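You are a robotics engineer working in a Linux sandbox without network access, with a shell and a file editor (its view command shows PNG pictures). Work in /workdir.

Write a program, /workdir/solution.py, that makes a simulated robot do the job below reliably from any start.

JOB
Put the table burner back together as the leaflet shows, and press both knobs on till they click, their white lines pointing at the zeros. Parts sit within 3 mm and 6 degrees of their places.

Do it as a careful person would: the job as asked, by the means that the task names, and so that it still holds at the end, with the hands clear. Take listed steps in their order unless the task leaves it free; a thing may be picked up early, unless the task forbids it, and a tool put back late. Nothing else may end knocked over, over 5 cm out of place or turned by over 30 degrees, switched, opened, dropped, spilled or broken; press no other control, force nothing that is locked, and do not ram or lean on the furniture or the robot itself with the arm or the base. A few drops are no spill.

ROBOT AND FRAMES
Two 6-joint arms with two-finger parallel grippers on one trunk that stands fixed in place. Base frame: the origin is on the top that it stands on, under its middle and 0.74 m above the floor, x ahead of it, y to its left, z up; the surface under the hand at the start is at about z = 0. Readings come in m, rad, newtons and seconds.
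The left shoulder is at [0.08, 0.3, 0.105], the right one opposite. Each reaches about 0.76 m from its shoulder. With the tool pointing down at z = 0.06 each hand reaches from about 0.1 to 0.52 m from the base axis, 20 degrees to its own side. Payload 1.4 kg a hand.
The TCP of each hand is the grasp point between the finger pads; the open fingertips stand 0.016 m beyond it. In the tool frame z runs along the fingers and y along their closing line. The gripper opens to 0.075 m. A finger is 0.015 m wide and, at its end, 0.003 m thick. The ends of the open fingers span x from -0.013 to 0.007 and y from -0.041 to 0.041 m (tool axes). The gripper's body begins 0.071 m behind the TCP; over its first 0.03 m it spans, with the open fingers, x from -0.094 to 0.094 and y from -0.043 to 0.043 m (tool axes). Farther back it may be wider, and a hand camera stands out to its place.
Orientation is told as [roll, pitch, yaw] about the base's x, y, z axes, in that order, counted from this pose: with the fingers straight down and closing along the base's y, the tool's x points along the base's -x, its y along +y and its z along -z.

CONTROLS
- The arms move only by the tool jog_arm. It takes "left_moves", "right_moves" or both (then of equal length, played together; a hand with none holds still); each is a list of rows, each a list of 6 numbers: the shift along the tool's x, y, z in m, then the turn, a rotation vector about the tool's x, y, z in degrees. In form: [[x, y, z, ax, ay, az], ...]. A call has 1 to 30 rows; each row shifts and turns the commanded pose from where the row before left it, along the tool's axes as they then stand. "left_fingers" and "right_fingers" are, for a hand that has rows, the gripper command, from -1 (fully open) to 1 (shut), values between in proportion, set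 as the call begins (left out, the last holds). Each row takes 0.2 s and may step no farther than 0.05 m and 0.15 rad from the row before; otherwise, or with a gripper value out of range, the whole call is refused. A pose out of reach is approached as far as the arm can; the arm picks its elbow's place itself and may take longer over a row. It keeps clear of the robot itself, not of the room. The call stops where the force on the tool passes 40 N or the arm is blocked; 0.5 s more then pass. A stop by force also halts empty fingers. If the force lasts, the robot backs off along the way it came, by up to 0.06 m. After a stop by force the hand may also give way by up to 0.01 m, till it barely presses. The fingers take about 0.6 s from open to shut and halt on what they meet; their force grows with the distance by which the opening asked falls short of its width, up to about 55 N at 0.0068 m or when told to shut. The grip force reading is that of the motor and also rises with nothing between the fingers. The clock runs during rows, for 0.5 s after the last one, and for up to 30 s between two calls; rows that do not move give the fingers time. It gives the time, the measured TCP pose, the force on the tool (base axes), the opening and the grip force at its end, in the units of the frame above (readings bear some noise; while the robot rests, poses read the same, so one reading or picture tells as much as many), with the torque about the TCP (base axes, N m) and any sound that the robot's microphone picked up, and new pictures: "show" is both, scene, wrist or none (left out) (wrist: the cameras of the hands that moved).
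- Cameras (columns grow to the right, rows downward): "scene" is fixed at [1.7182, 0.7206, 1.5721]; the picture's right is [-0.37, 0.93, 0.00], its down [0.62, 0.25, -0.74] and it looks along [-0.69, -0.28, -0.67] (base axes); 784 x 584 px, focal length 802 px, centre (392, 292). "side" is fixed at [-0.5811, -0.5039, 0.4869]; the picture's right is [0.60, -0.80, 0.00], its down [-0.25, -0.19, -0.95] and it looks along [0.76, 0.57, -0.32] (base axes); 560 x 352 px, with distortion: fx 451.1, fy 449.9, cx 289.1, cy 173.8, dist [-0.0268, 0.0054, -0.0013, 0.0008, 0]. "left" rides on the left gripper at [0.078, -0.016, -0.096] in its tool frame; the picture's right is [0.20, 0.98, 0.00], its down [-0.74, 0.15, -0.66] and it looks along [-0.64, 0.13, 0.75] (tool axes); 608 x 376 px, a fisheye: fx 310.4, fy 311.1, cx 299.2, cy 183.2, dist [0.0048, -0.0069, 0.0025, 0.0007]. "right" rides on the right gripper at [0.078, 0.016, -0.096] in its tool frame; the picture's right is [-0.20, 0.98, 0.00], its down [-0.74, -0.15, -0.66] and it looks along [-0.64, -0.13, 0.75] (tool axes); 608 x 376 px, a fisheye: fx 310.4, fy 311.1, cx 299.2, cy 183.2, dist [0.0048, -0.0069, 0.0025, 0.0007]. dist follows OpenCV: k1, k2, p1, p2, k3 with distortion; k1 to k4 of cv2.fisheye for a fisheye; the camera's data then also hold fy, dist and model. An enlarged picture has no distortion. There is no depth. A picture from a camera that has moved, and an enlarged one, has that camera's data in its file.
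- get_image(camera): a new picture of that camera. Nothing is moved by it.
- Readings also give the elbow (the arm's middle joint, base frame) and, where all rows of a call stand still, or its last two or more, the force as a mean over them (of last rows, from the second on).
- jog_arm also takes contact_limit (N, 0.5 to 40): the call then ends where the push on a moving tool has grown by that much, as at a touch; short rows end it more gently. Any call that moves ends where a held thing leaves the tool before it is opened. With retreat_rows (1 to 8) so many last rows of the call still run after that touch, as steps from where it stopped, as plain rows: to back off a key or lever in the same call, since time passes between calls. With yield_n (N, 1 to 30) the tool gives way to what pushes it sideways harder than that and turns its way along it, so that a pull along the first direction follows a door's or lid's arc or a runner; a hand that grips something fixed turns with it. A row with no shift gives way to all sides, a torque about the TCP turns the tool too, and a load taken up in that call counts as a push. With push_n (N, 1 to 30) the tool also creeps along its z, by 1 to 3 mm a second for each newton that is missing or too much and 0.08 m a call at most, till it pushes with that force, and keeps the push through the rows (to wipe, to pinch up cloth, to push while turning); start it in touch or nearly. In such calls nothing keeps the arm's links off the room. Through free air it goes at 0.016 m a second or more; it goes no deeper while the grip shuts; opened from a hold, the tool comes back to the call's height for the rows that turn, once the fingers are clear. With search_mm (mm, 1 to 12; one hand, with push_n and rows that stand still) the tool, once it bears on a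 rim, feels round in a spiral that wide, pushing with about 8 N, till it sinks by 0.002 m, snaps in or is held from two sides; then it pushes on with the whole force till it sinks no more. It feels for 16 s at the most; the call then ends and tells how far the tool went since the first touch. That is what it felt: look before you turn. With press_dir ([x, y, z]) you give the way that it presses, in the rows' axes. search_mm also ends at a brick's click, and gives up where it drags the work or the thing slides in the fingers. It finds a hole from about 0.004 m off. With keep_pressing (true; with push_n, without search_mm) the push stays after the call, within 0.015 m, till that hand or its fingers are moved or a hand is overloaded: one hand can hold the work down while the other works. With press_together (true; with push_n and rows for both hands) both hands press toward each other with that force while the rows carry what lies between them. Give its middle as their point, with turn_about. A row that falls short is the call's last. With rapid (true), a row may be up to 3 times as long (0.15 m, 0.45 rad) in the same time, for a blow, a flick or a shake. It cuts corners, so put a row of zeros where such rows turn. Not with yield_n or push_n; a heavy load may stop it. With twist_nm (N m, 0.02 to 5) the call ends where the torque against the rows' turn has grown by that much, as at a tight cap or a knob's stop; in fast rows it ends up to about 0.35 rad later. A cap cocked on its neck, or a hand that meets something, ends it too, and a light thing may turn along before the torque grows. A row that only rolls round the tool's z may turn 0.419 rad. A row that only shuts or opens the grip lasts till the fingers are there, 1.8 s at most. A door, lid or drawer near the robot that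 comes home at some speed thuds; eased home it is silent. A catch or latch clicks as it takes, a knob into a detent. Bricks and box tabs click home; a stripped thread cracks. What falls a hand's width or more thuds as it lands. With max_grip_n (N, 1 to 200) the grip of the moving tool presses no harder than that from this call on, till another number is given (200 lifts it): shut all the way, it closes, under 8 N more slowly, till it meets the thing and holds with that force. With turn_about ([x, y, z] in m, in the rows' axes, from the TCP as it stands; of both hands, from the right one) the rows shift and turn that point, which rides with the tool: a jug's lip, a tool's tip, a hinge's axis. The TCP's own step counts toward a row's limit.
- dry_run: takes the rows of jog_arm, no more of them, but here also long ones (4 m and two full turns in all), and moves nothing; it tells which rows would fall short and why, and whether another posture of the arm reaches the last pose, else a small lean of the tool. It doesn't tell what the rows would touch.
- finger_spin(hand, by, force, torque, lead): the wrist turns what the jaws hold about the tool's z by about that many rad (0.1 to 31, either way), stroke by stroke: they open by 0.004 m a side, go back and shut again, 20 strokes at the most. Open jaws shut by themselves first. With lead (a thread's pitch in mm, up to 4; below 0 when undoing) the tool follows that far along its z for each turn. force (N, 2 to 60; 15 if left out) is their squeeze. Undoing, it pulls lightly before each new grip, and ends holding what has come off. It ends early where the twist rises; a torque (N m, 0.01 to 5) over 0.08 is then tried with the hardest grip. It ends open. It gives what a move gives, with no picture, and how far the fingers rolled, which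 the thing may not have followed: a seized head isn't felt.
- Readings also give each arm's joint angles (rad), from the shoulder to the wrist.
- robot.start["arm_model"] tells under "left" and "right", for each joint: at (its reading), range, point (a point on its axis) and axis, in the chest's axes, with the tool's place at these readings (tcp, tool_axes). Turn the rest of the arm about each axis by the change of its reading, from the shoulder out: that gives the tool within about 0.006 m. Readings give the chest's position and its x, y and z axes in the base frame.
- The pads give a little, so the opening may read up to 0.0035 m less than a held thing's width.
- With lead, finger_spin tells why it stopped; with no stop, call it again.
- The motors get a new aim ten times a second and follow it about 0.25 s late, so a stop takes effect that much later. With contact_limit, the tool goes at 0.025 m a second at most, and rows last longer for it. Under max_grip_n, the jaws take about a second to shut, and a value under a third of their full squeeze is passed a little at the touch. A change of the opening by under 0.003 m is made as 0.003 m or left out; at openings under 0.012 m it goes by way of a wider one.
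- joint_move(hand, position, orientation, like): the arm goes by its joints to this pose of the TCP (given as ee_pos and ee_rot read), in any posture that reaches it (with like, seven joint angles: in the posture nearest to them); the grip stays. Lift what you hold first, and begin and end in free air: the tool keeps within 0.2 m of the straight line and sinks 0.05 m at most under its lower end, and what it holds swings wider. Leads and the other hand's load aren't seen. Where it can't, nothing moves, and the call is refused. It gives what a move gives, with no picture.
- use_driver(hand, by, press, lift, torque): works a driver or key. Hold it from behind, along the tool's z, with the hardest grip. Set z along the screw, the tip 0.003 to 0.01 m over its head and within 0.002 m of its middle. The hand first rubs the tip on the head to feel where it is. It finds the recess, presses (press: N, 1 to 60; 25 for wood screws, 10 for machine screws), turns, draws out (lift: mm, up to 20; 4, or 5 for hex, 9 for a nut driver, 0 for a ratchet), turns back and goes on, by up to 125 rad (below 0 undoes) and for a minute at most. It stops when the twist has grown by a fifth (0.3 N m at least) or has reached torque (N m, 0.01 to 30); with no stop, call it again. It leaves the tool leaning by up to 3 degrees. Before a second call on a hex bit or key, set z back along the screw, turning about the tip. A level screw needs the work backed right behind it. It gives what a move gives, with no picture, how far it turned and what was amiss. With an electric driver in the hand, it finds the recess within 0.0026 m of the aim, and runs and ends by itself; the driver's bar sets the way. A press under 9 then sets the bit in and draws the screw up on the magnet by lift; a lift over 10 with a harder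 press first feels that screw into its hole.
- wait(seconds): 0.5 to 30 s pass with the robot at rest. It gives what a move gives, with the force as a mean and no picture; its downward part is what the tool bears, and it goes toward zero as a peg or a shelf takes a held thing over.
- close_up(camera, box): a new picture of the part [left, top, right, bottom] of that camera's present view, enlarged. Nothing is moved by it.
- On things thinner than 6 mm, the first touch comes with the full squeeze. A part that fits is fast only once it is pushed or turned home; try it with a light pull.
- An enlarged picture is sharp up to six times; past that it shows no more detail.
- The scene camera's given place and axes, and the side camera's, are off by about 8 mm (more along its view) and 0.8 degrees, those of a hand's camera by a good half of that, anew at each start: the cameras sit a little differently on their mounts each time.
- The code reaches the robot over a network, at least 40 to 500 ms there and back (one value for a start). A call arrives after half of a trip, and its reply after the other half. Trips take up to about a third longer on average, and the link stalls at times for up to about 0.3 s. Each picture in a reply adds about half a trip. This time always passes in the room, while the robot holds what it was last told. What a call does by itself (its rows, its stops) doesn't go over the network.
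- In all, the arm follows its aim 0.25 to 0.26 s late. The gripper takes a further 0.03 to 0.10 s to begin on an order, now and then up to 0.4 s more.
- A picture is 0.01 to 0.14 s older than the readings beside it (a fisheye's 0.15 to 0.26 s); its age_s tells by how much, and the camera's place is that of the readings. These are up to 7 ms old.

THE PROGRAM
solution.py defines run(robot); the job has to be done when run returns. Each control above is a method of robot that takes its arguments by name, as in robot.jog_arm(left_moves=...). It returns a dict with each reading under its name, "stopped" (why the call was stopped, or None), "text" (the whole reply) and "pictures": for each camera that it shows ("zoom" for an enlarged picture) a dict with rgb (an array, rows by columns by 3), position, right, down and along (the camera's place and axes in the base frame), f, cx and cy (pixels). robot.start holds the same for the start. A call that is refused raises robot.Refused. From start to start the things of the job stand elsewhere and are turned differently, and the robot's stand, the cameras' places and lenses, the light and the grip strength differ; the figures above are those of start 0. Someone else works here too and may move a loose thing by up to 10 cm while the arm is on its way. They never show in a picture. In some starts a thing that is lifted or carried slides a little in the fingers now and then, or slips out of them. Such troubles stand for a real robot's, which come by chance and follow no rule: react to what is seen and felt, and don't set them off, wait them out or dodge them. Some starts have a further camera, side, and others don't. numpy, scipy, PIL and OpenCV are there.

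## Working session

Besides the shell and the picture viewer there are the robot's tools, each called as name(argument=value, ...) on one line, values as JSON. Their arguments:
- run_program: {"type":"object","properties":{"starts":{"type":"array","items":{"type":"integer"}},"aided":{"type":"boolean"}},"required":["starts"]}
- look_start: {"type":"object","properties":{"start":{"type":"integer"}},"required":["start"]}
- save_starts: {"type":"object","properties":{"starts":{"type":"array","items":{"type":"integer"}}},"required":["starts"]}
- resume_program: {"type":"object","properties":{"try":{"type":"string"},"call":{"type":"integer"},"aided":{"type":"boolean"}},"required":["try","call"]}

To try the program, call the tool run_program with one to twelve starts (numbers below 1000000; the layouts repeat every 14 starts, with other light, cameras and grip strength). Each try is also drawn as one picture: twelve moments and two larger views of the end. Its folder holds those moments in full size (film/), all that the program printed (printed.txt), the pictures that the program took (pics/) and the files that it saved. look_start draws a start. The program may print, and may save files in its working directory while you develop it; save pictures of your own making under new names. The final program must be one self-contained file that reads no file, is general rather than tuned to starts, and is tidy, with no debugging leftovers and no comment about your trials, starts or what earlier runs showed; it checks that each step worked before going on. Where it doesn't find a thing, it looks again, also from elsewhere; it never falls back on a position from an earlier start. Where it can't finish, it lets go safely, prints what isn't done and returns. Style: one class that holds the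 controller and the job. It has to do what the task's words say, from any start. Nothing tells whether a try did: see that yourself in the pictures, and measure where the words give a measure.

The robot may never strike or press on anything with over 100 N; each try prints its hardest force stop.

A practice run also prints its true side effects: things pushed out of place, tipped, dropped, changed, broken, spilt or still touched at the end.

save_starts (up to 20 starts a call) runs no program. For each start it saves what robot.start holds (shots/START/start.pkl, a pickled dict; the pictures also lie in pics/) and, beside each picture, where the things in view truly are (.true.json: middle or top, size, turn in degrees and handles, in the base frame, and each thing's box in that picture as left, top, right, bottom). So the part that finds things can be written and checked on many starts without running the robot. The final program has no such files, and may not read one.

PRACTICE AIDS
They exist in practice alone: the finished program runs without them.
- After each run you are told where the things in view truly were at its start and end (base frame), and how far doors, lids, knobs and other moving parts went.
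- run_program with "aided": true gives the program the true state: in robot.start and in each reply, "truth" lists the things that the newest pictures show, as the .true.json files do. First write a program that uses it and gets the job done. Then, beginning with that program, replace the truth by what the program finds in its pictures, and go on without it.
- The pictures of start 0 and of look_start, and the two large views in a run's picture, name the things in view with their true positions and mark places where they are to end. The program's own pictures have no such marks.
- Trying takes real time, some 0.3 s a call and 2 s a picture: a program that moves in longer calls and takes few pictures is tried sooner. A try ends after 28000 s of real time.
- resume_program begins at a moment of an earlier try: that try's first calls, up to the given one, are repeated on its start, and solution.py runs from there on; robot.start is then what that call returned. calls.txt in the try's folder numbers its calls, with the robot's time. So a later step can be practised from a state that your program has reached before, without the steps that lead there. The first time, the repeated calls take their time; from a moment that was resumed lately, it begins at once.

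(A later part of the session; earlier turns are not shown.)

run_program(starts=[112,113,114,115,116,117,118,119,120,121,122,123])

```text
start 112: the program ran to its end; ended at 888 s after 534 calls; force stops 0; side effects: none; picture: runs/019_start112/film.png
truly, at the start (base frame, m): table burner middle [0.29, 0.1, 0.033], turned -60.0 degrees; drip ring middle [0.241, 0.541, 0.011], turned -98.0 degrees; large burner body middle [0.413, 0.388, 0.022], turned -98.0 degrees; large flame crown middle [0.333, -0.173, 0.012], turned -89.0 degrees; large burner cap middle [0.247, 0.412, 0.011], turned -98.0 degrees; pan support middle [0.396, 0.514, 0.031], turned -98.0 degrees; drip ring middle [0.229, -0.302, 0.011], turned -89.0 degrees; small burner body middle [0.418, -0.171, 0.022], turned -89.0 degrees; small flame crown middle [0.329, 0.4, 0.012], turned -98.0 degrees; small burner cap middle [0.25, -0.174, 0.011], turned -89.0 degrees; pan support middle [0.385, -0.294, 0.031], turned -89.0 degrees; gas knob middle [0.184, 0.444, 0.016], turned -63.0 degrees; gas knob middle [0.184, -0.198, 0.016], turned -124.0 degrees; right burner tray middle [0.31, -0.248, 0.007], turned -89.0 degrees; left burner tray middle [0.315, 0.478, 0.007], turned -98.0 degrees; burner leaflet middle [0.595, 0.1, 0.133], turned -90.0 degrees
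truly, at the end (base frame, m): table burner middle [0.29, 0.1, 0.033], turned -60.0 degrees; drip ring middle [0.275, 0.183, 0.057], turned 165.0 degrees; large burner body middle [0.275, 0.182, 0.052], turned -36.0 degrees; large flame crown middle [0.275, 0.183, 0.073], turned -88.0 degrees; large burner cap middle [0.275, 0.182, 0.082], turned -143.0 degrees; pan support middle [0.275, 0.183, 0.071], turned 30.0 degrees; drip ring middle [0.352, 0.045, 0.057], turned 65.0 degrees; small burner body middle [0.352, 0.046, 0.052], turned -104.0 degrees; small flame crown middle [0.353, 0.047, 0.073], turned -173.0 degrees; small burner cap middle [0.353, 0.046, 0.082], turned -134.0 degrees; pan support middle [0.353, 0.047, 0.071], turned -60.0 degrees; gas knob middle [0.182, 0.128, 0.065], turned -61.0 degrees; gas knob middle [0.259, -0.007, 0.065], turned -60.0 degrees; left burner tray middle [0.315, 0.478, 0.007], turned -98.0 degrees; red staff t-shirt middle [0.138, -0.537, 0.044], its own corners (two of the hem, then the upper outer ends) [[0.129, -0.443, 0.005], [0.157, -0.547, 0.002], [0.008, -0.456, 0.012], [0.197, -0.467, 0.001]], the middle of its top edge [0.105, -0.648, 0.005], 12% lying open; right burner tray middle [0.31, -0.248, 0.007], turned -89.0 degrees
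Setback: the large burner body slipped out of the left hand.
Setback: the large flame crown isn't where it was seen before.
Setback: the large burner cap slipped out of the left hand.
The burner is put together.

start 113: the program ran to its end; ended at 656 s after 396 calls; force stops 0; side effects: none; picture: runs/019_start113/film.png
truly, at the start (base frame, m): table burner middle [0.309, 0.059, 0.033], turned -165.0 degrees; drip ring middle [0.269, 0.406, 0.011], turned -88.0 degrees; large burner body middle [0.466, 0.287, 0.022], turned -88.0 degrees; large flame crown middle [0.41, -0.247, 0.012], turned -86.0 degrees; large burner cap middle [0.298, 0.28, 0.011], turned -88.0 degrees; pan support middle [0.426, 0.408, 0.031], turned -88.0 degrees; drip ring middle [0.313, -0.382, 0.011], turned -86.0 degrees; small burner body middle [0.494, -0.24, 0.022], turned -86.0 degrees; small flame crown middle [0.381, 0.284, 0.012], turned -88.0 degrees; small burner cap middle [0.327, -0.253, 0.011], turned -86.0 degrees; pan support middle [0.469, -0.365, 0.031], turned -86.0 degrees; gas knob middle [0.231, 0.3, 0.016], turned -53.0 degrees; gas knob middle [0.144, -0.249, 0.012], turned 127.0 degrees; right burner tray middle [0.391, -0.324, 0.007], turned -86.0 degrees; left burner tray middle [0.353, 0.357, 0.007], turned -88.0 degrees; burner leaflet middle [0.645, 0.05, 0.133], turned -90.0 degrees
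truly, at the end (base frame, m): table burner middle [0.309, 0.059, 0.033], turned -165.0 degrees; drip ring middle [0.392, 0.053, 0.057], turned 136.0 degrees; large burner body middle [0.392, 0.052, 0.052], turned -89.0 degrees; large flame crown middle [0.393, 0.052, 0.073], turned -26.0 degrees; large burner cap middle [0.392, 0.053, 0.082], turned -59.0 degrees; pan support middle [0.392, 0.052, 0.071], turned -165.0 degrees; drip ring middle [0.241, 0.012, 0.057], turned -60.0 degrees; small burner body middle [0.241, 0.013, 0.052], turned 139.0 degrees; small flame crown middle [0.241, 0.013, 0.073], turned 16.0 degrees; small burner cap middle [0.241, 0.012, 0.082], turned 153.0 degrees; pan support middle [0.241, 0.012, 0.071], turned 15.0 degrees; gas knob middle [0.213, 0.117, 0.065], turned -165.0 degrees; gas knob middle [0.364, 0.156, 0.065], turned -166.0 degrees; red staff t-shirt middle [0.188, -0.587, 0.044], its own corners (two of the hem, then the upper outer ends) [[0.179, -0.493, 0.005], [0.207, -0.597, 0.002], [0.058, -0.506, 0.012], [0.247, -0.517, 0.001]], the middle of its top edge [0.155, -0.698, 0.005], 12% lying open; left burner tray middle [0.353, 0.357, 0.007], turned -88.0 degrees; right burner tray middle [0.391, -0.324, 0.007], turned -86.0 degrees
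The burner is put together.

start 114: the program ran to its end; ended at 749 s after 441 calls; force stops 1, the hardest at 46 N; side effects: none; picture: runs/019_start114/film.png
truly, at the start (base frame, m): table burner middle [0.303, 0.062, 0.033], turned 159.0 degrees; drip ring middle [0.27, 0.451, 0.011], turned -88.0 degrees; large burner body middle [0.467, 0.333, 0.022], turned -88.0 degrees; large flame crown middle [0.39, -0.225, 0.012], turned -91.0 degrees; large burner cap middle [0.299, 0.326, 0.011], turned -88.0 degrees; pan support middle [0.427, 0.453, 0.031], turned -88.0 degrees; drip ring middle [0.281, -0.351, 0.011], turned -91.0 degrees; small burner body middle [0.475, -0.227, 0.022], turned -91.0 degrees; small flame crown middle [0.382, 0.329, 0.012], turned -88.0 degrees; small burner cap middle [0.307, -0.224, 0.011], turned -91.0 degrees; pan support middle [0.438, -0.348, 0.031], turned -91.0 degrees; gas knob middle [0.231, 0.346, 0.016], turned -53.0 degrees; gas knob middle [0.253, -0.252, 0.016], turned 90.0 degrees; right burner tray middle [0.364, -0.3, 0.007], turned -91.0 degrees; left burner tray middle [0.354, 0.403, 0.007], turned -88.0 degrees; burner leaflet middle [0.649, 0.092, 0.133], turned -90.0 degrees
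truly, at the end (base frame, m): table burner middle [0.303, 0.062, 0.033], turned 159.0 degrees; drip ring middle [0.22, 0.064, 0.057], turned 144.0 degrees; large burner body middle [0.366, 0.009, 0.052], turned -139.0 degrees; large burner cap middle [0.366, 0.008, 0.082], turned -64.0 degrees; pan support middle [0.222, 0.064, 0.071], turned 159.0 degrees; drip ring middle [0.365, 0.008, 0.057], turned 36.0 degrees; small flame crown middle [0.221, 0.064, 0.073], turned -154.0 degrees; small burner cap middle [0.221, 0.064, 0.082], turned 8.0 degrees; pan support middle [0.367, 0.008, 0.071], turned -21.0 degrees; gas knob middle [0.259, 0.165, 0.065], turned 158.0 degrees; gas knob middle [0.178, -0.058, 0.012], turned 62.0 degrees; red staff t-shirt middle [0.188, -0.587, 0.044], its own corners (two of the hem, then the upper outer ends) [[0.179, -0.493, 0.005], [0.207, -0.597, 0.002], [0.058, -0.506, 0.012], [0.247, -0.517, 0.001]], the middle of its top edge [0.155, -0.698, 0.005], 12% lying open; right burner tray middle [0.364, -0.3, 0.007], turned -91.0 degrees; burner leaflet middle [0.649, 0.092, 0.133], turned -90.0 degrees; left sauce pump tray middle [0.297, -0.091, -0.239], turned -90.0 degrees; left burner tray middle [0.354, 0.403, 0.007], turned -88.0 degrees
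Setback: the left hand was held up on its way.
Setback: the left hand was held up on its way.
Setback: the left hand was held up on its way.
Setback: the left hand was held up on its way.
Setback: the left hand was held up on its way.
Setback: the left hand was held up on its way.
Setback: the left hand was held up on its way.
Setback: the left hand was held up on its way.
Setback: the left hand was held up on its way.
Setback: the left hand was held up on its way.
Setback: the left hand was held up on its way.
Setback: the left hand was held up on its way.
Setback: the left hand was held up on its way.
Setback: the left hand was held up on its way.
Setback: the left hand was held up on its way.
Setback: the left hand was held up on its way.
Not done: knob not fitted.

start 115: the program ran to its end; ended at 833 s after 413 calls; force stops 0; side effects: none; picture: runs/019_start115/film.png
truly, at the start (base frame, m): table burner middle [0.363, 0.137, 0.033], turned -179.0 degrees; drip ring middle [0.269, 0.478, 0.011], turned -86.0 degrees; large burner body middle [0.469, 0.364, 0.022], turned -86.0 degrees; large flame crown middle [0.39, -0.195, 0.012], turned -92.0 degrees; large burner cap middle [0.301, 0.353, 0.011], turned -86.0 degrees; pan support middle [0.426, 0.484, 0.031], turned -86.0 degrees; drip ring middle [0.279, -0.319, 0.011], turned -92.0 degrees; small burner body middle [0.475, -0.198, 0.022], turned -92.0 degrees; small flame crown middle [0.384, 0.359, 0.012], turned -86.0 degrees; small burner cap middle [0.307, -0.193, 0.011], turned -92.0 degrees; pan support middle [0.437, -0.319, 0.031], turned -92.0 degrees; gas knob middle [0.233, 0.371, 0.016], turned -51.0 degrees; gas knob middle [0.248, -0.206, 0.016], turned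 -116.0 degrees; right burner tray middle [0.363, -0.27, 0.007], turned -92.0 degrees; left burner tray middle [0.354, 0.432, 0.007], turned -86.0 degrees; burner leaflet middle [0.645, 0.1, 0.133], turned -90.0 degrees
truly, at the end (base frame, m): table burner middle [0.363, 0.137, 0.033], turned -179.0 degrees; drip ring middle [0.441, 0.111, 0.057], turned -165.0 degrees; large burner body middle [0.442, 0.111, 0.052], turned -130.0 degrees; large flame crown middle [0.441, 0.11, 0.073], turned 165.0 degrees; large burner cap middle [0.442, 0.11, 0.082], turned -40.0 degrees; pan support middle [0.442, 0.11, 0.071], turned -179.0 degrees; drip ring middle [0.287, 0.108, 0.057], turned 62.0 degrees; small burner body middle [0.285, 0.108, 0.052], turned -74.0 degrees; small flame crown middle [0.286, 0.108, 0.073], turned 35.0 degrees; small burner cap middle [0.286, 0.108, 0.082], turned -120.0 degrees; pan support middle [0.287, 0.109, 0.071], turned 1.0 degrees; gas knob middle [0.284, 0.216, 0.065], turned -179.0 degrees; gas knob middle [0.44, 0.218, 0.065], turned -179.0 degrees; red staff t-shirt middle [0.188, -0.537, 0.044], its own corners (two of the hem, then the upper outer ends) [[0.179, -0.443, 0.005], [0.207, -0.547, 0.002], [0.058, -0.456, 0.012], [0.247, -0.467, 0.001]], the middle of its top edge [0.155, -0.648, 0.005], 12% lying open; left burner tray middle [0.354, 0.432, 0.007], turned -86.0 degrees; right burner tray middle [0.363, -0.27, 0.007], turned -92.0 degrees
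The burner is put together.

start 116: the program ran to its end; ended at 647 s after 402 calls; force stops 0; side effects: none; picture: runs/019_start116/film.png
truly, at the start (base frame, m): table burner middle [0.263, 0.039, 0.033], turned 173.0 degrees; drip ring middle [0.272, 0.419, 0.011], turned -97.0 degrees; large burner body middle [0.448, 0.27, 0.022], turned -97.0 degrees; large flame crown middle [0.393, -0.218, 0.012], turned -96.0 degrees; large burner cap middle [0.281, 0.29, 0.011], turned -97.0 degrees; pan support middle [0.427, 0.396, 0.031], turned -97.0 degrees; drip ring middle [0.274, -0.334, 0.011], turned -96.0 degrees; small burner body middle [0.478, -0.227, 0.022], turned -96.0 degrees; small flame crown middle [0.363, 0.28, 0.012], turned -97.0 degrees; small burner cap middle [0.31, -0.21, 0.011], turned -96.0 degrees; pan support middle [0.43, -0.345, 0.031], turned -96.0 degrees; gas knob middle [0.217, 0.321, 0.016], turned -62.0 degrees; gas knob middle [0.249, -0.244, 0.016], turned -86.0 degrees; right burner tray middle [0.361, -0.29, 0.007], turned -96.0 degrees; left burner tray middle [0.347, 0.358, 0.007], turned -97.0 degrees; burner leaflet middle [0.639, 0.117, 0.133], turned -90.0 degrees
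truly, at the end (base frame, m): table burner middle [0.263, 0.039, 0.033], turned 173.0 degrees; drip ring middle [0.338, 0.003, 0.057], turned 99.0 degrees; large burner body middle [0.337, 0.002, 0.052], turned 17.0 degrees; large flame crown middle [0.337, 0.002, 0.073], turned 107.0 degrees; large burner cap middle [0.337, 0.001, 0.082], turned 46.0 degrees; pan support middle [0.182, 0.022, 0.071], turned 173.0 degrees; drip ring middle [0.182, 0.022, 0.057], turned -116.0 degrees; small burner body middle [0.182, 0.021, 0.052], turned -42.0 degrees; small flame crown middle [0.182, 0.021, 0.073], turned -150.0 degrees; small burner cap middle [0.182, 0.02, 0.082], turned -58.0 degrees; pan support middle [0.337, 0.001, 0.071], turned -7.0 degrees; gas knob middle [0.351, 0.109, 0.065], turned 172.0 degrees; gas knob middle [0.196, 0.128, 0.065], turned 173.0 degrees; red staff t-shirt middle [0.188, -0.587, 0.044], its own corners (two of the hem, then the upper outer ends) [[0.179, -0.493, 0.005], [0.207, -0.597, 0.002], [0.058, -0.506, 0.012], [0.247, -0.517, 0.001]], the middle of its top edge [0.155, -0.698, 0.005], 12% lying open; left burner tray middle [0.347, 0.358, 0.007], turned -97.0 degrees; right burner tray middle [0.361, -0.29, 0.007], turned -96.0 degrees
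The burner is put together.

start 117: the program ran to its end; ended at 600 s after 398 calls; force stops 0; side effects: none; picture: runs/019_start117/film.png
truly, at the start (base frame, m): table burner middle [0.321, 0.044, 0.033], turned -130.0 degrees; drip ring middle [0.246, 0.455, 0.011], turned -86.0 degrees; large burner body middle [0.447, 0.342, 0.022], turned -86.0 degrees; large flame crown middle [0.385, -0.226, 0.012], turned -90.0 degrees; large burner cap middle [0.279, 0.33, 0.011], turned -86.0 degrees; pan support middle [0.403, 0.461, 0.031], turned -86.0 degrees; drip ring middle [0.277, -0.352, 0.011], turned -90.0 degrees; small burner body middle [0.47, -0.226, 0.022], turned -90.0 degrees; small flame crown middle [0.362, 0.336, 0.012], turned -86.0 degrees; small burner cap middle [0.302, -0.225, 0.011], turned -90.0 degrees; pan support middle [0.434, -0.348, 0.031], turned -90.0 degrees; gas knob middle [0.211, 0.348, 0.016], turned -51.0 degrees; gas knob middle [0.242, -0.268, 0.016], turned -171.0 degrees; right burner tray middle [0.359, -0.3, 0.007], turned -90.0 degrees; left burner tray middle [0.332, 0.409, 0.007], turned -86.0 degrees; burner leaflet middle [0.645, 0.028, 0.133], turned -90.0 degrees
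truly, at the end (base frame, m): table burner middle [0.321, 0.044, 0.033], turned -130.0 degrees; drip ring middle [0.394, 0.086, 0.057], turned 110.0 degrees; large burner body middle [0.393, 0.086, 0.052], turned -66.0 degrees; large flame crown middle [0.393, 0.086, 0.073], turned -115.0 degrees; large burner cap middle [0.393, 0.085, 0.082], turned -66.0 degrees; pan support middle [0.393, 0.086, 0.071], turned -130.0 degrees; drip ring middle [0.293, -0.035, 0.057], turned 50.0 degrees; small burner body middle [0.292, -0.034, 0.052], turned -56.0 degrees; small flame crown middle [0.292, -0.034, 0.073], turned 143.0 degrees; small burner cap middle [0.292, -0.035, 0.082], turned -130.0 degrees; pan support middle [0.292, -0.035, 0.071], turned -40.0 degrees; gas knob middle [0.31, 0.155, 0.065], turned -130.0 degrees; gas knob middle [0.21, 0.036, 0.065], turned -130.0 degrees; red staff t-shirt middle [0.188, -0.587, 0.044], its own corners (two of the hem, then the upper outer ends) [[0.179, -0.493, 0.005], [0.207, -0.597, 0.002], [0.058, -0.506, 0.012], [0.247, -0.517, 0.001]], the middle of its top edge [0.155, -0.698, 0.005], 12% lying open; left burner tray middle [0.332, 0.409, 0.007], turned -86.0 degrees; right burner tray middle [0.359, -0.3, 0.007], turned -90.0 degrees
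The burner is put together.

start 118: the program ran to its end; ended at 602 s after 404 calls; force stops 0; side effects: none; picture: runs/019_start118/film.png
truly, at the start (base frame, m): table burner middle [0.288, 0.021, 0.033], turned 21.0 degrees; drip ring middle [0.269, 0.41, 0.011], turned -87.0 degrees; large burner body middle [0.467, 0.293, 0.022], turned -87.0 degrees; large flame crown middle [0.401, -0.256, 0.012], turned -95.0 degrees; large burner cap middle [0.299, 0.285, 0.011], turned -87.0 degrees; pan support middle [0.427, 0.413, 0.031], turned -87.0 degrees; drip ring middle [0.283, -0.372, 0.011], turned -95.0 degrees; small burner body middle [0.486, -0.264, 0.022], turned -95.0 degrees; small flame crown middle [0.382, 0.289, 0.012], turned -87.0 degrees; small burner cap middle [0.319, -0.248, 0.011], turned -95.0 degrees; pan support middle [0.44, -0.382, 0.031], turned -95.0 degrees; gas knob middle [0.231, 0.304, 0.016], turned -52.0 degrees; gas knob middle [0.239, -0.251, 0.016], turned -126.0 degrees; right burner tray middle [0.369, -0.328, 0.007], turned -95.0 degrees; left burner tray middle [0.354, 0.362, 0.007], turned -87.0 degrees; burner leaflet middle [0.645, 0.05, 0.133], turned -90.0 degrees
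truly, at the end (base frame, m): table burner middle [0.288, 0.021, 0.033], turned 21.0 degrees; drip ring middle [0.352, 0.076, 0.057], turned 128.0 degrees; large burner body middle [0.204, 0.02, 0.052], turned -157.0 degrees; large flame crown middle [0.205, 0.02, 0.073], turned 135.0 degrees; large burner cap middle [0.205, 0.02, 0.082], turned 38.0 degrees; pan support middle [0.352, 0.075, 0.071], turned -159.0 degrees; drip ring middle [0.205, 0.02, 0.057], turned -55.0 degrees; small burner body middle [0.351, 0.075, 0.052], turned -44.0 degrees; small flame crown middle [0.351, 0.074, 0.073], turned 38.0 degrees; small burner cap middle [0.351, 0.074, 0.082], turned -105.0 degrees; pan support middle [0.205, 0.02, 0.071], turned 21.0 degrees; gas knob middle [0.389, -0.026, 0.065], turned 20.0 degrees; gas knob middle [0.243, -0.081, 0.065], turned 21.0 degrees; red staff t-shirt middle [0.188, -0.587, 0.044], its own corners (two of the hem, then the upper outer ends) [[0.179, -0.493, 0.005], [0.207, -0.597, 0.002], [0.058, -0.506, 0.012], [0.247, -0.517, 0.001]], the middle of its top edge [0.155, -0.698, 0.005], 12% lying open; left burner tray middle [0.354, 0.362, 0.007], turned -87.0 degrees; right burner tray middle [0.369, -0.328, 0.007], turned -95.0 degrees
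The burner is put together.

start 119: the program ran to its end; ended at 970 s after 484 calls; force stops 0; side effects: none; picture: runs/019_start119/film.png
truly, at the start (base frame, m): table burner middle [0.295, -0.06, 0.033], turned -140.0 degrees; drip ring middle [0.265, 0.409, 0.011], turned -102.0 degrees; large burner body middle [0.426, 0.245, 0.022], turned -102.0 degrees; large flame crown middle [0.4, -0.32, 0.012], turned -90.0 degrees; large burner cap middle [0.262, 0.28, 0.011], turned -102.0 degrees; pan support middle [0.417, 0.371, 0.031], turned -102.0 degrees; drip ring middle [0.293, -0.447, 0.011], turned -90.0 degrees; small burner body middle [0.485, -0.32, 0.022], turned -90.0 degrees; small flame crown middle [0.343, 0.262, 0.012], turned -102.0 degrees; small burner cap middle [0.317, -0.32, 0.011], turned -90.0 degrees; pan support middle [0.45, -0.442, 0.031], turned -90.0 degrees; gas knob middle [0.201, 0.316, 0.016], turned -67.0 degrees; gas knob middle [0.171, -0.373, 0.012], turned 41.0 degrees; left burner tray middle [0.334, 0.341, 0.007], turned -102.0 degrees; right burner tray middle [0.375, -0.395, 0.007], turned -90.0 degrees; burner leaflet middle [0.645, -0.05, 0.133], turned -90.0 degrees
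truly, at the end (base frame, m): table burner middle [0.295, -0.06, 0.033], turned -140.0 degrees; drip ring middle [0.375, -0.031, 0.057], turned 100.0 degrees; large burner body middle [0.374, -0.031, 0.052], turned 162.0 degrees; large flame crown middle [0.373, -0.032, 0.073], turned -1.0 degrees; large burner cap middle [0.374, -0.033, 0.082], turned 57.0 degrees; pan support middle [0.373, -0.031, 0.071], turned 129.0 degrees; drip ring middle [0.253, -0.133, 0.057], turned 10.0 degrees; small burner body middle [0.253, -0.132, 0.052], turned -80.0 degrees; small flame crown middle [0.252, -0.132, 0.073], turned 42.0 degrees; small burner cap middle [0.252, -0.132, 0.082], turned 86.0 degrees; pan support middle [0.253, -0.132, 0.071], turned 40.0 degrees; gas knob middle [0.304, 0.051, 0.065], turned -140.0 degrees; gas knob middle [0.184, -0.048, 0.065], turned -141.0 degrees; left burner tray middle [0.334, 0.341, 0.007], turned -102.0 degrees; right burner tray middle [0.375, -0.395, 0.007], turned -90.0 degrees; red staff t-shirt middle [0.188, -0.687, 0.044], its own corners (two of the hem, then the upper outer ends) [[0.179, -0.593, 0.005], [0.207, -0.697, 0.002], [0.058, -0.606, 0.012], [0.247, -0.617, 0.001]], the middle of its top edge [0.155, -0.798, 0.005], 12% lying open
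Setback: the large flame crown slipped out of the right hand.
Setback: the large flame crown isn't where it was seen before.
Setback: the small flame crown slipped out of the left hand.
Setback: the knob needs another grip.
Setback: the knob needs another grip.
The burner is put together.

start 120: the program ran to its end; ended at 826 s after 437 calls; force stops 0; side effects: none; picture: runs/019_start120/film.png
truly, at the start (base frame, m): table burner middle [0.289, 0.068, 0.033], turned -165.0 degrees; drip ring middle [0.282, 0.452, 0.011], turned -97.0 degrees; large burner body middle [0.457, 0.303, 0.022], turned -97.0 degrees; large flame crown middle [0.376, -0.225, 0.012], turned -89.0 degrees; large burner cap middle [0.291, 0.323, 0.011], turned -97.0 degrees; pan support middle [0.437, 0.428, 0.031], turned -97.0 degrees; drip ring middle [0.271, -0.354, 0.011], turned -89.0 degrees; small burner body middle [0.461, -0.224, 0.022], turned -89.0 degrees; small flame crown middle [0.373, 0.313, 0.012], turned -97.0 degrees; small burner cap middle [0.293, -0.226, 0.011], turned -89.0 degrees; pan support middle [0.428, -0.347, 0.031], turned -89.0 degrees; gas knob middle [0.227, 0.353, 0.016], turned -62.0 degrees; gas knob middle [0.233, -0.237, 0.016], turned -151.0 degrees; right burner tray middle [0.352, -0.301, 0.007], turned -89.0 degrees; left burner tray middle [0.357, 0.39, 0.007], turned -97.0 degrees; burner leaflet middle [0.645, 0.05, 0.133], turned -90.0 degrees
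truly, at the end (base frame, m): table burner middle [0.289, 0.068, 0.033], turned -165.0 degrees; drip ring middle [0.219, 0.021, 0.057], turned -173.0 degrees; large burner body middle [0.371, 0.06, 0.052], turned -142.0 degrees; large flame crown middle [0.372, 0.06, 0.073], turned -29.0 degrees; large burner cap middle [0.372, 0.06, 0.082], turned -157.0 degrees; pan support middle [0.371, 0.06, 0.071], turned -166.0 degrees; drip ring middle [0.371, 0.059, 0.057], turned 63.0 degrees; small burner body middle [0.22, 0.021, 0.052], turned -29.0 degrees; small flame crown middle [0.221, 0.022, 0.073], turned 9.0 degrees; small burner cap middle [0.22, 0.021, 0.082], turned 166.0 degrees; pan support middle [0.22, 0.021, 0.071], turned 15.0 degrees; gas knob middle [0.344, 0.165, 0.065], turned -165.0 degrees; gas knob middle [0.193, 0.125, 0.065], turned -165.0 degrees; red staff t-shirt middle [0.188, -0.587, 0.044], its own corners (two of the hem, then the upper outer ends) [[0.179, -0.493, 0.005], [0.207, -0.597, 0.002], [0.058, -0.506, 0.012], [0.247, -0.517, 0.001]], the middle of its top edge [0.155, -0.698, 0.005], 12% lying open; left burner tray middle [0.357, 0.39, 0.007], turned -97.0 degrees; right burner tray middle [0.352, -0.301, 0.007], turned -89.0 degrees
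Setback: the drip ring isn't where it was seen before.
The burner is put together.

start 121: the program ran to its end; ended at 800 s after 479 calls; force stops 0; side effects: none; picture: runs/019_start121/film.png
truly, at the start (base frame, m): table burner middle [0.26, -0.15, 0.033], turned 81.0 degrees; drip ring middle [0.316, 0.303, 0.011], turned -99.0 degrees; large burner body middle [0.485, 0.147, 0.022], turned -99.0 degrees; large flame crown middle [0.4, -0.42, 0.012], turned -90.0 degrees; large burner cap middle [0.319, 0.174, 0.011], turned -99.0 degrees; pan support middle [0.47, 0.273, 0.031], turned -99.0 degrees; drip ring middle [0.293, -0.547, 0.011], turned -90.0 degrees; small burner body middle [0.485, -0.42, 0.022], turned -90.0 degrees; small flame crown middle [0.401, 0.161, 0.012], turned -99.0 degrees; small burner cap middle [0.317, -0.42, 0.011], turned -90.0 degrees; pan support middle [0.45, -0.542, 0.031], turned -90.0 degrees; gas knob middle [0.257, 0.208, 0.016], turned -64.0 degrees; gas knob middle [0.059, -0.459, 0.012], turned 36.0 degrees; left burner tray middle [0.389, 0.239, 0.007], turned -99.0 degrees; right burner tray middle [0.375, -0.495, 0.007], turned -90.0 degrees; burner leaflet middle [0.645, -0.15, 0.133], turned -90.0 degrees
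truly, at the end (base frame, m): table burner middle [0.26, -0.15, 0.033], turned 81.0 degrees; drip ring middle [0.246, -0.069, 0.057], turned -111.0 degrees; large burner body middle [0.219, -0.222, 0.052], turned -169.0 degrees; large flame crown middle [0.22, -0.222, 0.073], turned -145.0 degrees; large burner cap middle [0.221, -0.221, 0.082], turned -169.0 degrees; pan support middle [0.244, -0.069, 0.071], turned 171.0 degrees; drip ring middle [0.219, -0.223, 0.057], turned -69.0 degrees; small burner body middle [0.245, -0.068, 0.052], turned -25.0 degrees; small flame crown middle [0.245, -0.069, 0.073], turned 56.0 degrees; small burner cap middle [0.245, -0.069, 0.082], turned 156.0 degrees; pan support middle [0.221, -0.223, 0.071], turned -9.0 degrees; gas knob middle [0.351, -0.086, 0.065], turned 81.0 degrees; gas knob middle [0.327, -0.24, 0.065], turned 81.0 degrees; right burner tray middle [0.375, -0.495, 0.007], turned -90.0 degrees; left burner tray middle [0.389, 0.239, 0.007], turned -99.0 degrees; red staff t-shirt middle [0.188, -0.787, 0.044], its own corners (two of the hem, then the upper outer ends) [[0.179, -0.693, 0.005], [0.207, -0.797, 0.002], [0.058, -0.706, 0.012], [0.247, -0.717, 0.001]], the middle of its top edge [0.155, -0.898, 0.005], 12% lying open
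The burner is put together.

start 122: the program ran to its end; ended at 707 s after 441 calls; force stops 0; side effects: none; picture: runs/019_start122/film.png
truly, at the start (base frame, m): table burner middle [0.338, 0.1, 0.033], turned -103.0 degrees; drip ring middle [0.274, 0.549, 0.011], turned -100.0 degrees; large burner body middle [0.44, 0.39, 0.022], turned -100.0 degrees; large flame crown middle [0.4, -0.17, 0.012], turned -90.0 degrees; large burner cap middle [0.275, 0.42, 0.011], turned -100.0 degrees; pan support middle [0.428, 0.516, 0.031], turned -100.0 degrees; drip ring middle [0.293, -0.297, 0.011], turned -90.0 degrees; small burner body middle [0.485, -0.17, 0.022], turned -90.0 degrees; small flame crown middle [0.357, 0.405, 0.012], turned -100.0 degrees; small burner cap middle [0.317, -0.17, 0.011], turned -90.0 degrees; pan support middle [0.45, -0.292, 0.031], turned -90.0 degrees; gas knob middle [0.213, 0.455, 0.016], turned -65.0 degrees; gas knob middle [0.168, -0.204, 0.012], turned -9.0 degrees; right burner tray middle [0.375, -0.245, 0.007], turned -90.0 degrees; left burner tray middle [0.345, 0.484, 0.007], turned -100.0 degrees; burner leaflet middle [0.645, 0.1, 0.133], turned -90.0 degrees
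truly, at the end (base frame, m): table burner middle [0.338, 0.1, 0.033], turned -103.0 degrees; drip ring middle [0.382, 0.171, 0.057], turned 167.0 degrees; large burner body middle [0.383, 0.169, 0.052], turned -159.0 degrees; large flame crown middle [0.383, 0.17, 0.073], turned 62.0 degrees; large burner cap middle [0.383, 0.169, 0.082], turned 36.0 degrees; pan support middle [0.383, 0.17, 0.071], turned 167.0 degrees; drip ring middle [0.346, 0.016, 0.057], turned 47.0 degrees; small burner body middle [0.347, 0.019, 0.052], turned 92.0 degrees; small flame crown middle [0.347, 0.018, 0.073], turned 21.0 degrees; small burner cap middle [0.347, 0.018, 0.082], turned 122.0 degrees; pan support middle [0.348, 0.018, 0.071], turned -14.0 degrees; gas knob middle [0.278, 0.195, 0.065], turned -103.0 degrees; gas knob middle [0.242, 0.043, 0.065], turned -103.0 degrees; red staff t-shirt middle [0.188, -0.537, 0.044], its own corners (two of the hem, then the upper outer ends) [[0.179, -0.443, 0.005], [0.207, -0.547, 0.002], [0.058, -0.456, 0.012], [0.247, -0.467, 0.001]], the middle of its top edge [0.155, -0.648, 0.005], 12% lying open; left burner tray middle [0.345, 0.484, 0.007], turned -100.0 degrees; right burner tray middle [0.375, -0.245, 0.007], turned -90.0 degrees
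The burner is put together.

start 123: the program ran to its end; ended at 672 s after 423 calls; force stops 0; side effects: none; picture: runs/019_start123/film.png
truly, at the start (base frame, m): table burner middle [0.276, 0.045, 0.033], turned -150.0 degrees; drip ring middle [0.276, 0.429, 0.011], turned -88.0 degrees; large burner body middle [0.473, 0.31, 0.022], turned -88.0 degrees; large flame crown middle [0.4, -0.22, 0.012], turned -90.0 degrees; large burner cap middle [0.305, 0.303, 0.011], turned -88.0 degrees; pan support middle [0.433, 0.43, 0.031], turned -88.0 degrees; drip ring middle [0.293, -0.347, 0.011], turned -90.0 degrees; small burner body middle [0.485, -0.22, 0.022], turned -90.0 degrees; small flame crown middle [0.388, 0.306, 0.012], turned -88.0 degrees; small burner cap middle [0.317, -0.22, 0.011], turned -90.0 degrees; pan support middle [0.45, -0.342, 0.031], turned -90.0 degrees; gas knob middle [0.237, 0.324, 0.016], turned -53.0 degrees; gas knob middle [0.156, -0.235, 0.012], turned -63.0 degrees; right burner tray middle [0.375, -0.295, 0.007], turned -90.0 degrees; left burner tray middle [0.36, 0.38, 0.007], turned -88.0 degrees; burner leaflet middle [0.645, 0.05, 0.133], turned -90.0 degrees
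truly, at the end (base frame, m): table burner middle [0.276, 0.045, 0.033], turned -150.0 degrees; drip ring middle [0.357, 0.06, 0.057], turned 134.0 degrees; large burner body middle [0.358, 0.059, 0.052], turned -119.0 degrees; large flame crown middle [0.358, 0.059, 0.073], turned -30.0 degrees; large burner cap middle [0.358, 0.06, 0.082], turned 61.0 degrees; pan support middle [0.357, 0.058, 0.071], turned -150.0 degrees; drip ring middle [0.221, -0.018, 0.057], turned -82.0 degrees; small burner body middle [0.222, -0.019, 0.052], turned -31.0 degrees; small flame crown middle [0.222, -0.019, 0.073], turned -134.0 degrees; small burner cap middle [0.222, -0.019, 0.082], turned -61.0 degrees; pan support middle [0.222, -0.019, 0.071], turned 30.0 degrees; gas knob middle [0.168, 0.076, 0.065], turned -150.0 degrees; gas knob middle [0.304, 0.153, 0.065], turned -151.0 degrees; red staff t-shirt middle [0.188, -0.587, 0.044], its own corners (two of the hem, then the upper outer ends) [[0.179, -0.493, 0.005], [0.207, -0.597, 0.002], [0.058, -0.506, 0.012], [0.247, -0.517, 0.001]], the middle of its top edge [0.155, -0.698, 0.005], 12% lying open; left burner tray middle [0.36, 0.38, 0.007], turned -88.0 degrees; right burner tray middle [0.375, -0.295, 0.007], turned -90.0 degrees
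The burner is put together.
```

```bash
cd /workdir; ls runs/019_start114 runs/019_start114/pics | tail -12 | tr '\n' ' '; sed -n '368,397p' runs/019_start114/calls.txt | cut -c1-330
```

```text
405_zoom.json 405_zoom.png 408_zoom.json 408_zoom.png 416_zoom.json 416_zoom.png 422_right.json 422_right.png 424_zoom.json 424_zoom.png 432_zoom.json 432_zoom.png 368 604.9 s jog_arm
369 605.1 s close_up
370 608.4 s jog_arm
371 613.1 s jog_arm
372 614.2 s jog_arm
373 618.0 s jog_arm
374 619.3 s jog_arm
375 619.6 s get_image
376 623.9 s jog_arm
377 624.2 s close_up
378 625.6 s jog_arm
379 627.1 s jog_arm
380 628.4 s jog_arm
381 630.6 s jog_arm
382 634.2 s jog_arm
383 635.5 s jog_arm
384 635.7 s close_up
385 637.6 s jog_arm
386 639.6 s jog_arm
387 641.0 s jog_arm
388 642.3 s jog_arm
389 643.8 s jog_arm
390 645.6 s jog_arm
391 651.7 s jog_arm
392 652.8 s jog_arm
393 660.3 s jog_arm
394 661.6 s jog_arm
395 663.5 s jog_arm
396 664.8 s jog_arm
397 666.3 s jog_arm
```

View /workdir/runs/019_start114/film.png

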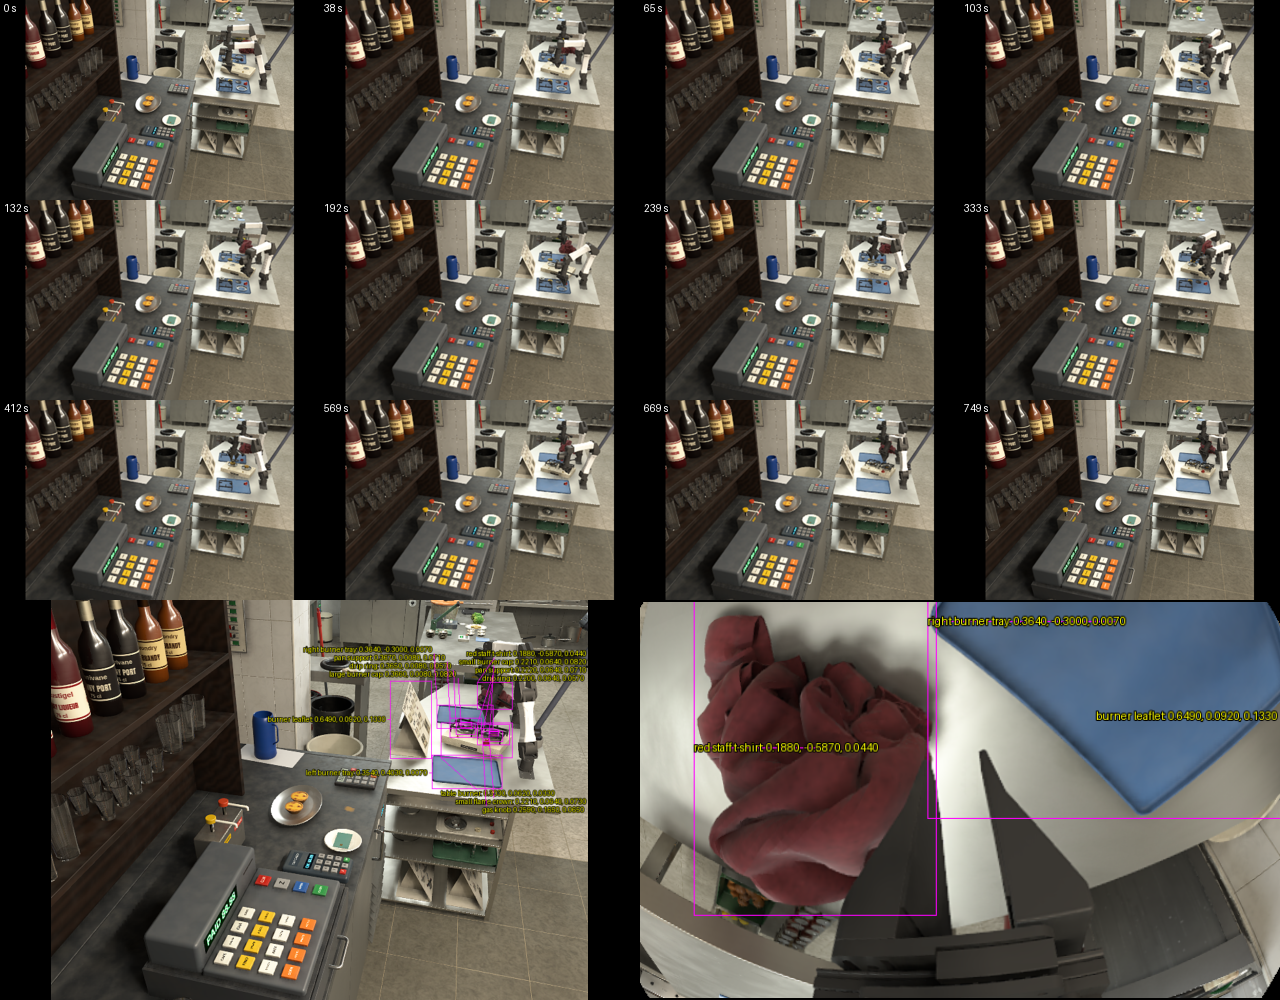

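```bash
cd /workdir && cat build.sh && ls && ls runs | tail -20 && sed -n '380,441p' runs/019_start114/calls.txt | cut -c1-260 && cat runs/019_start114/printed.txt
```

```text
#!/bin/bash
cd /workdir && cat src/[a-y]*.py > dev/sol.py && cp dev/sol.py solution.py
for f in "$@"; do cat "$f" >> solution.py; done
build.sh
dev
pics
runs
shots
solution.py
src
start0
016_start5
017_start1
017_start6
017_start8
018_start10
018_start110
018_start3
018_start8
019_start112
019_start113
019_start114
019_start115
019_start116
019_start117
019_start118
019_start119
019_start120
019_start121
019_start122
019_start123
380 628.4 s jog_arm
381 630.6 s jog_arm
382 634.2 s jog_arm
383 635.5 s jog_arm
384 635.7 s close_up
385 637.6 s jog_arm
386 639.6 s jog_arm
387 641.0 s jog_arm
388 642.3 s jog_arm
389 643.8 s jog_arm
390 645.6 s jog_arm
391 651.7 s jog_arm
392 652.8 s jog_arm
393 660.3 s jog_arm
394 661.6 s jog_arm
395 663.5 s jog_arm
396 664.8 s jog_arm
397 666.3 s jog_arm
398 667.5 s jog_arm
399 668.7 s jog_arm
400 672.0 s jog_arm
401 673.2 s jog_arm
402 674.5 s jog_arm
403 677.8 s jog_arm
404 679.1 s jog_arm
405 680.4 s jog_arm
406 683.9 s jog_arm
407 685.3 s jog_arm
408 686.7 s jog_arm
409 690.0 s jog_arm
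410 691.2 s jog_arm
411 692.4 s jog_arm
412 695.7 s jog_arm
413 697.0 s jog_arm
414 698.3 s jog_arm
415 701.6 s jog_arm
416 702.9 s jog_arm
417 704.2 s jog_arm
418 707.6 s jog_arm
419 708.9 s jog_arm
420 710.2 s jog_arm
421 713.3 s jog_arm
422 714.3 s jog_arm
423 715.5 s jog_arm
424 718.8 s jog_arm
425 720.2 s jog_arm
426 721.5 s jog_arm
427 724.8 s jog_arm
428 726.1 s jog_arm
429 727.4 s jog_arm
430 730.9 s jog_arm
431 732.3 s jog_arm
432 733.7 s jog_arm
433 737.1 s jog_arm
434 738.5 s jog_arm
435 739.7 s jog_arm
436 743.0 s jog_arm
437 744.2 s jog_arm
438 745.5 s jog_arm
439 746.8 s jog_arm
440 748.1 s jog_arm
441 749.4 s jog_arm
Setback: the left hand was held up on its way.
Setback: the left hand was held up on its way.
Setback: the left hand was held up on its way.
Setback: the left hand was held up on its way.
Setback: the left hand was held up on its way.
Setback: the left hand was held up on its way.
Setback: the left hand was held up on its way.
Setback: the left hand was held up on its way.
Setback: the left hand was held up on its way.
Setback: the left hand was held up on its way.
Setback: the left hand was held up on its way.
Setback: the left hand was held up on its way.
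Setback: the left hand was held up on its way.
Setback: the left hand was held up on its way.
Setback: the left hand was held up on its way.
Setback: the left hand was held up on its way.
Not done: knob not fitted.
```

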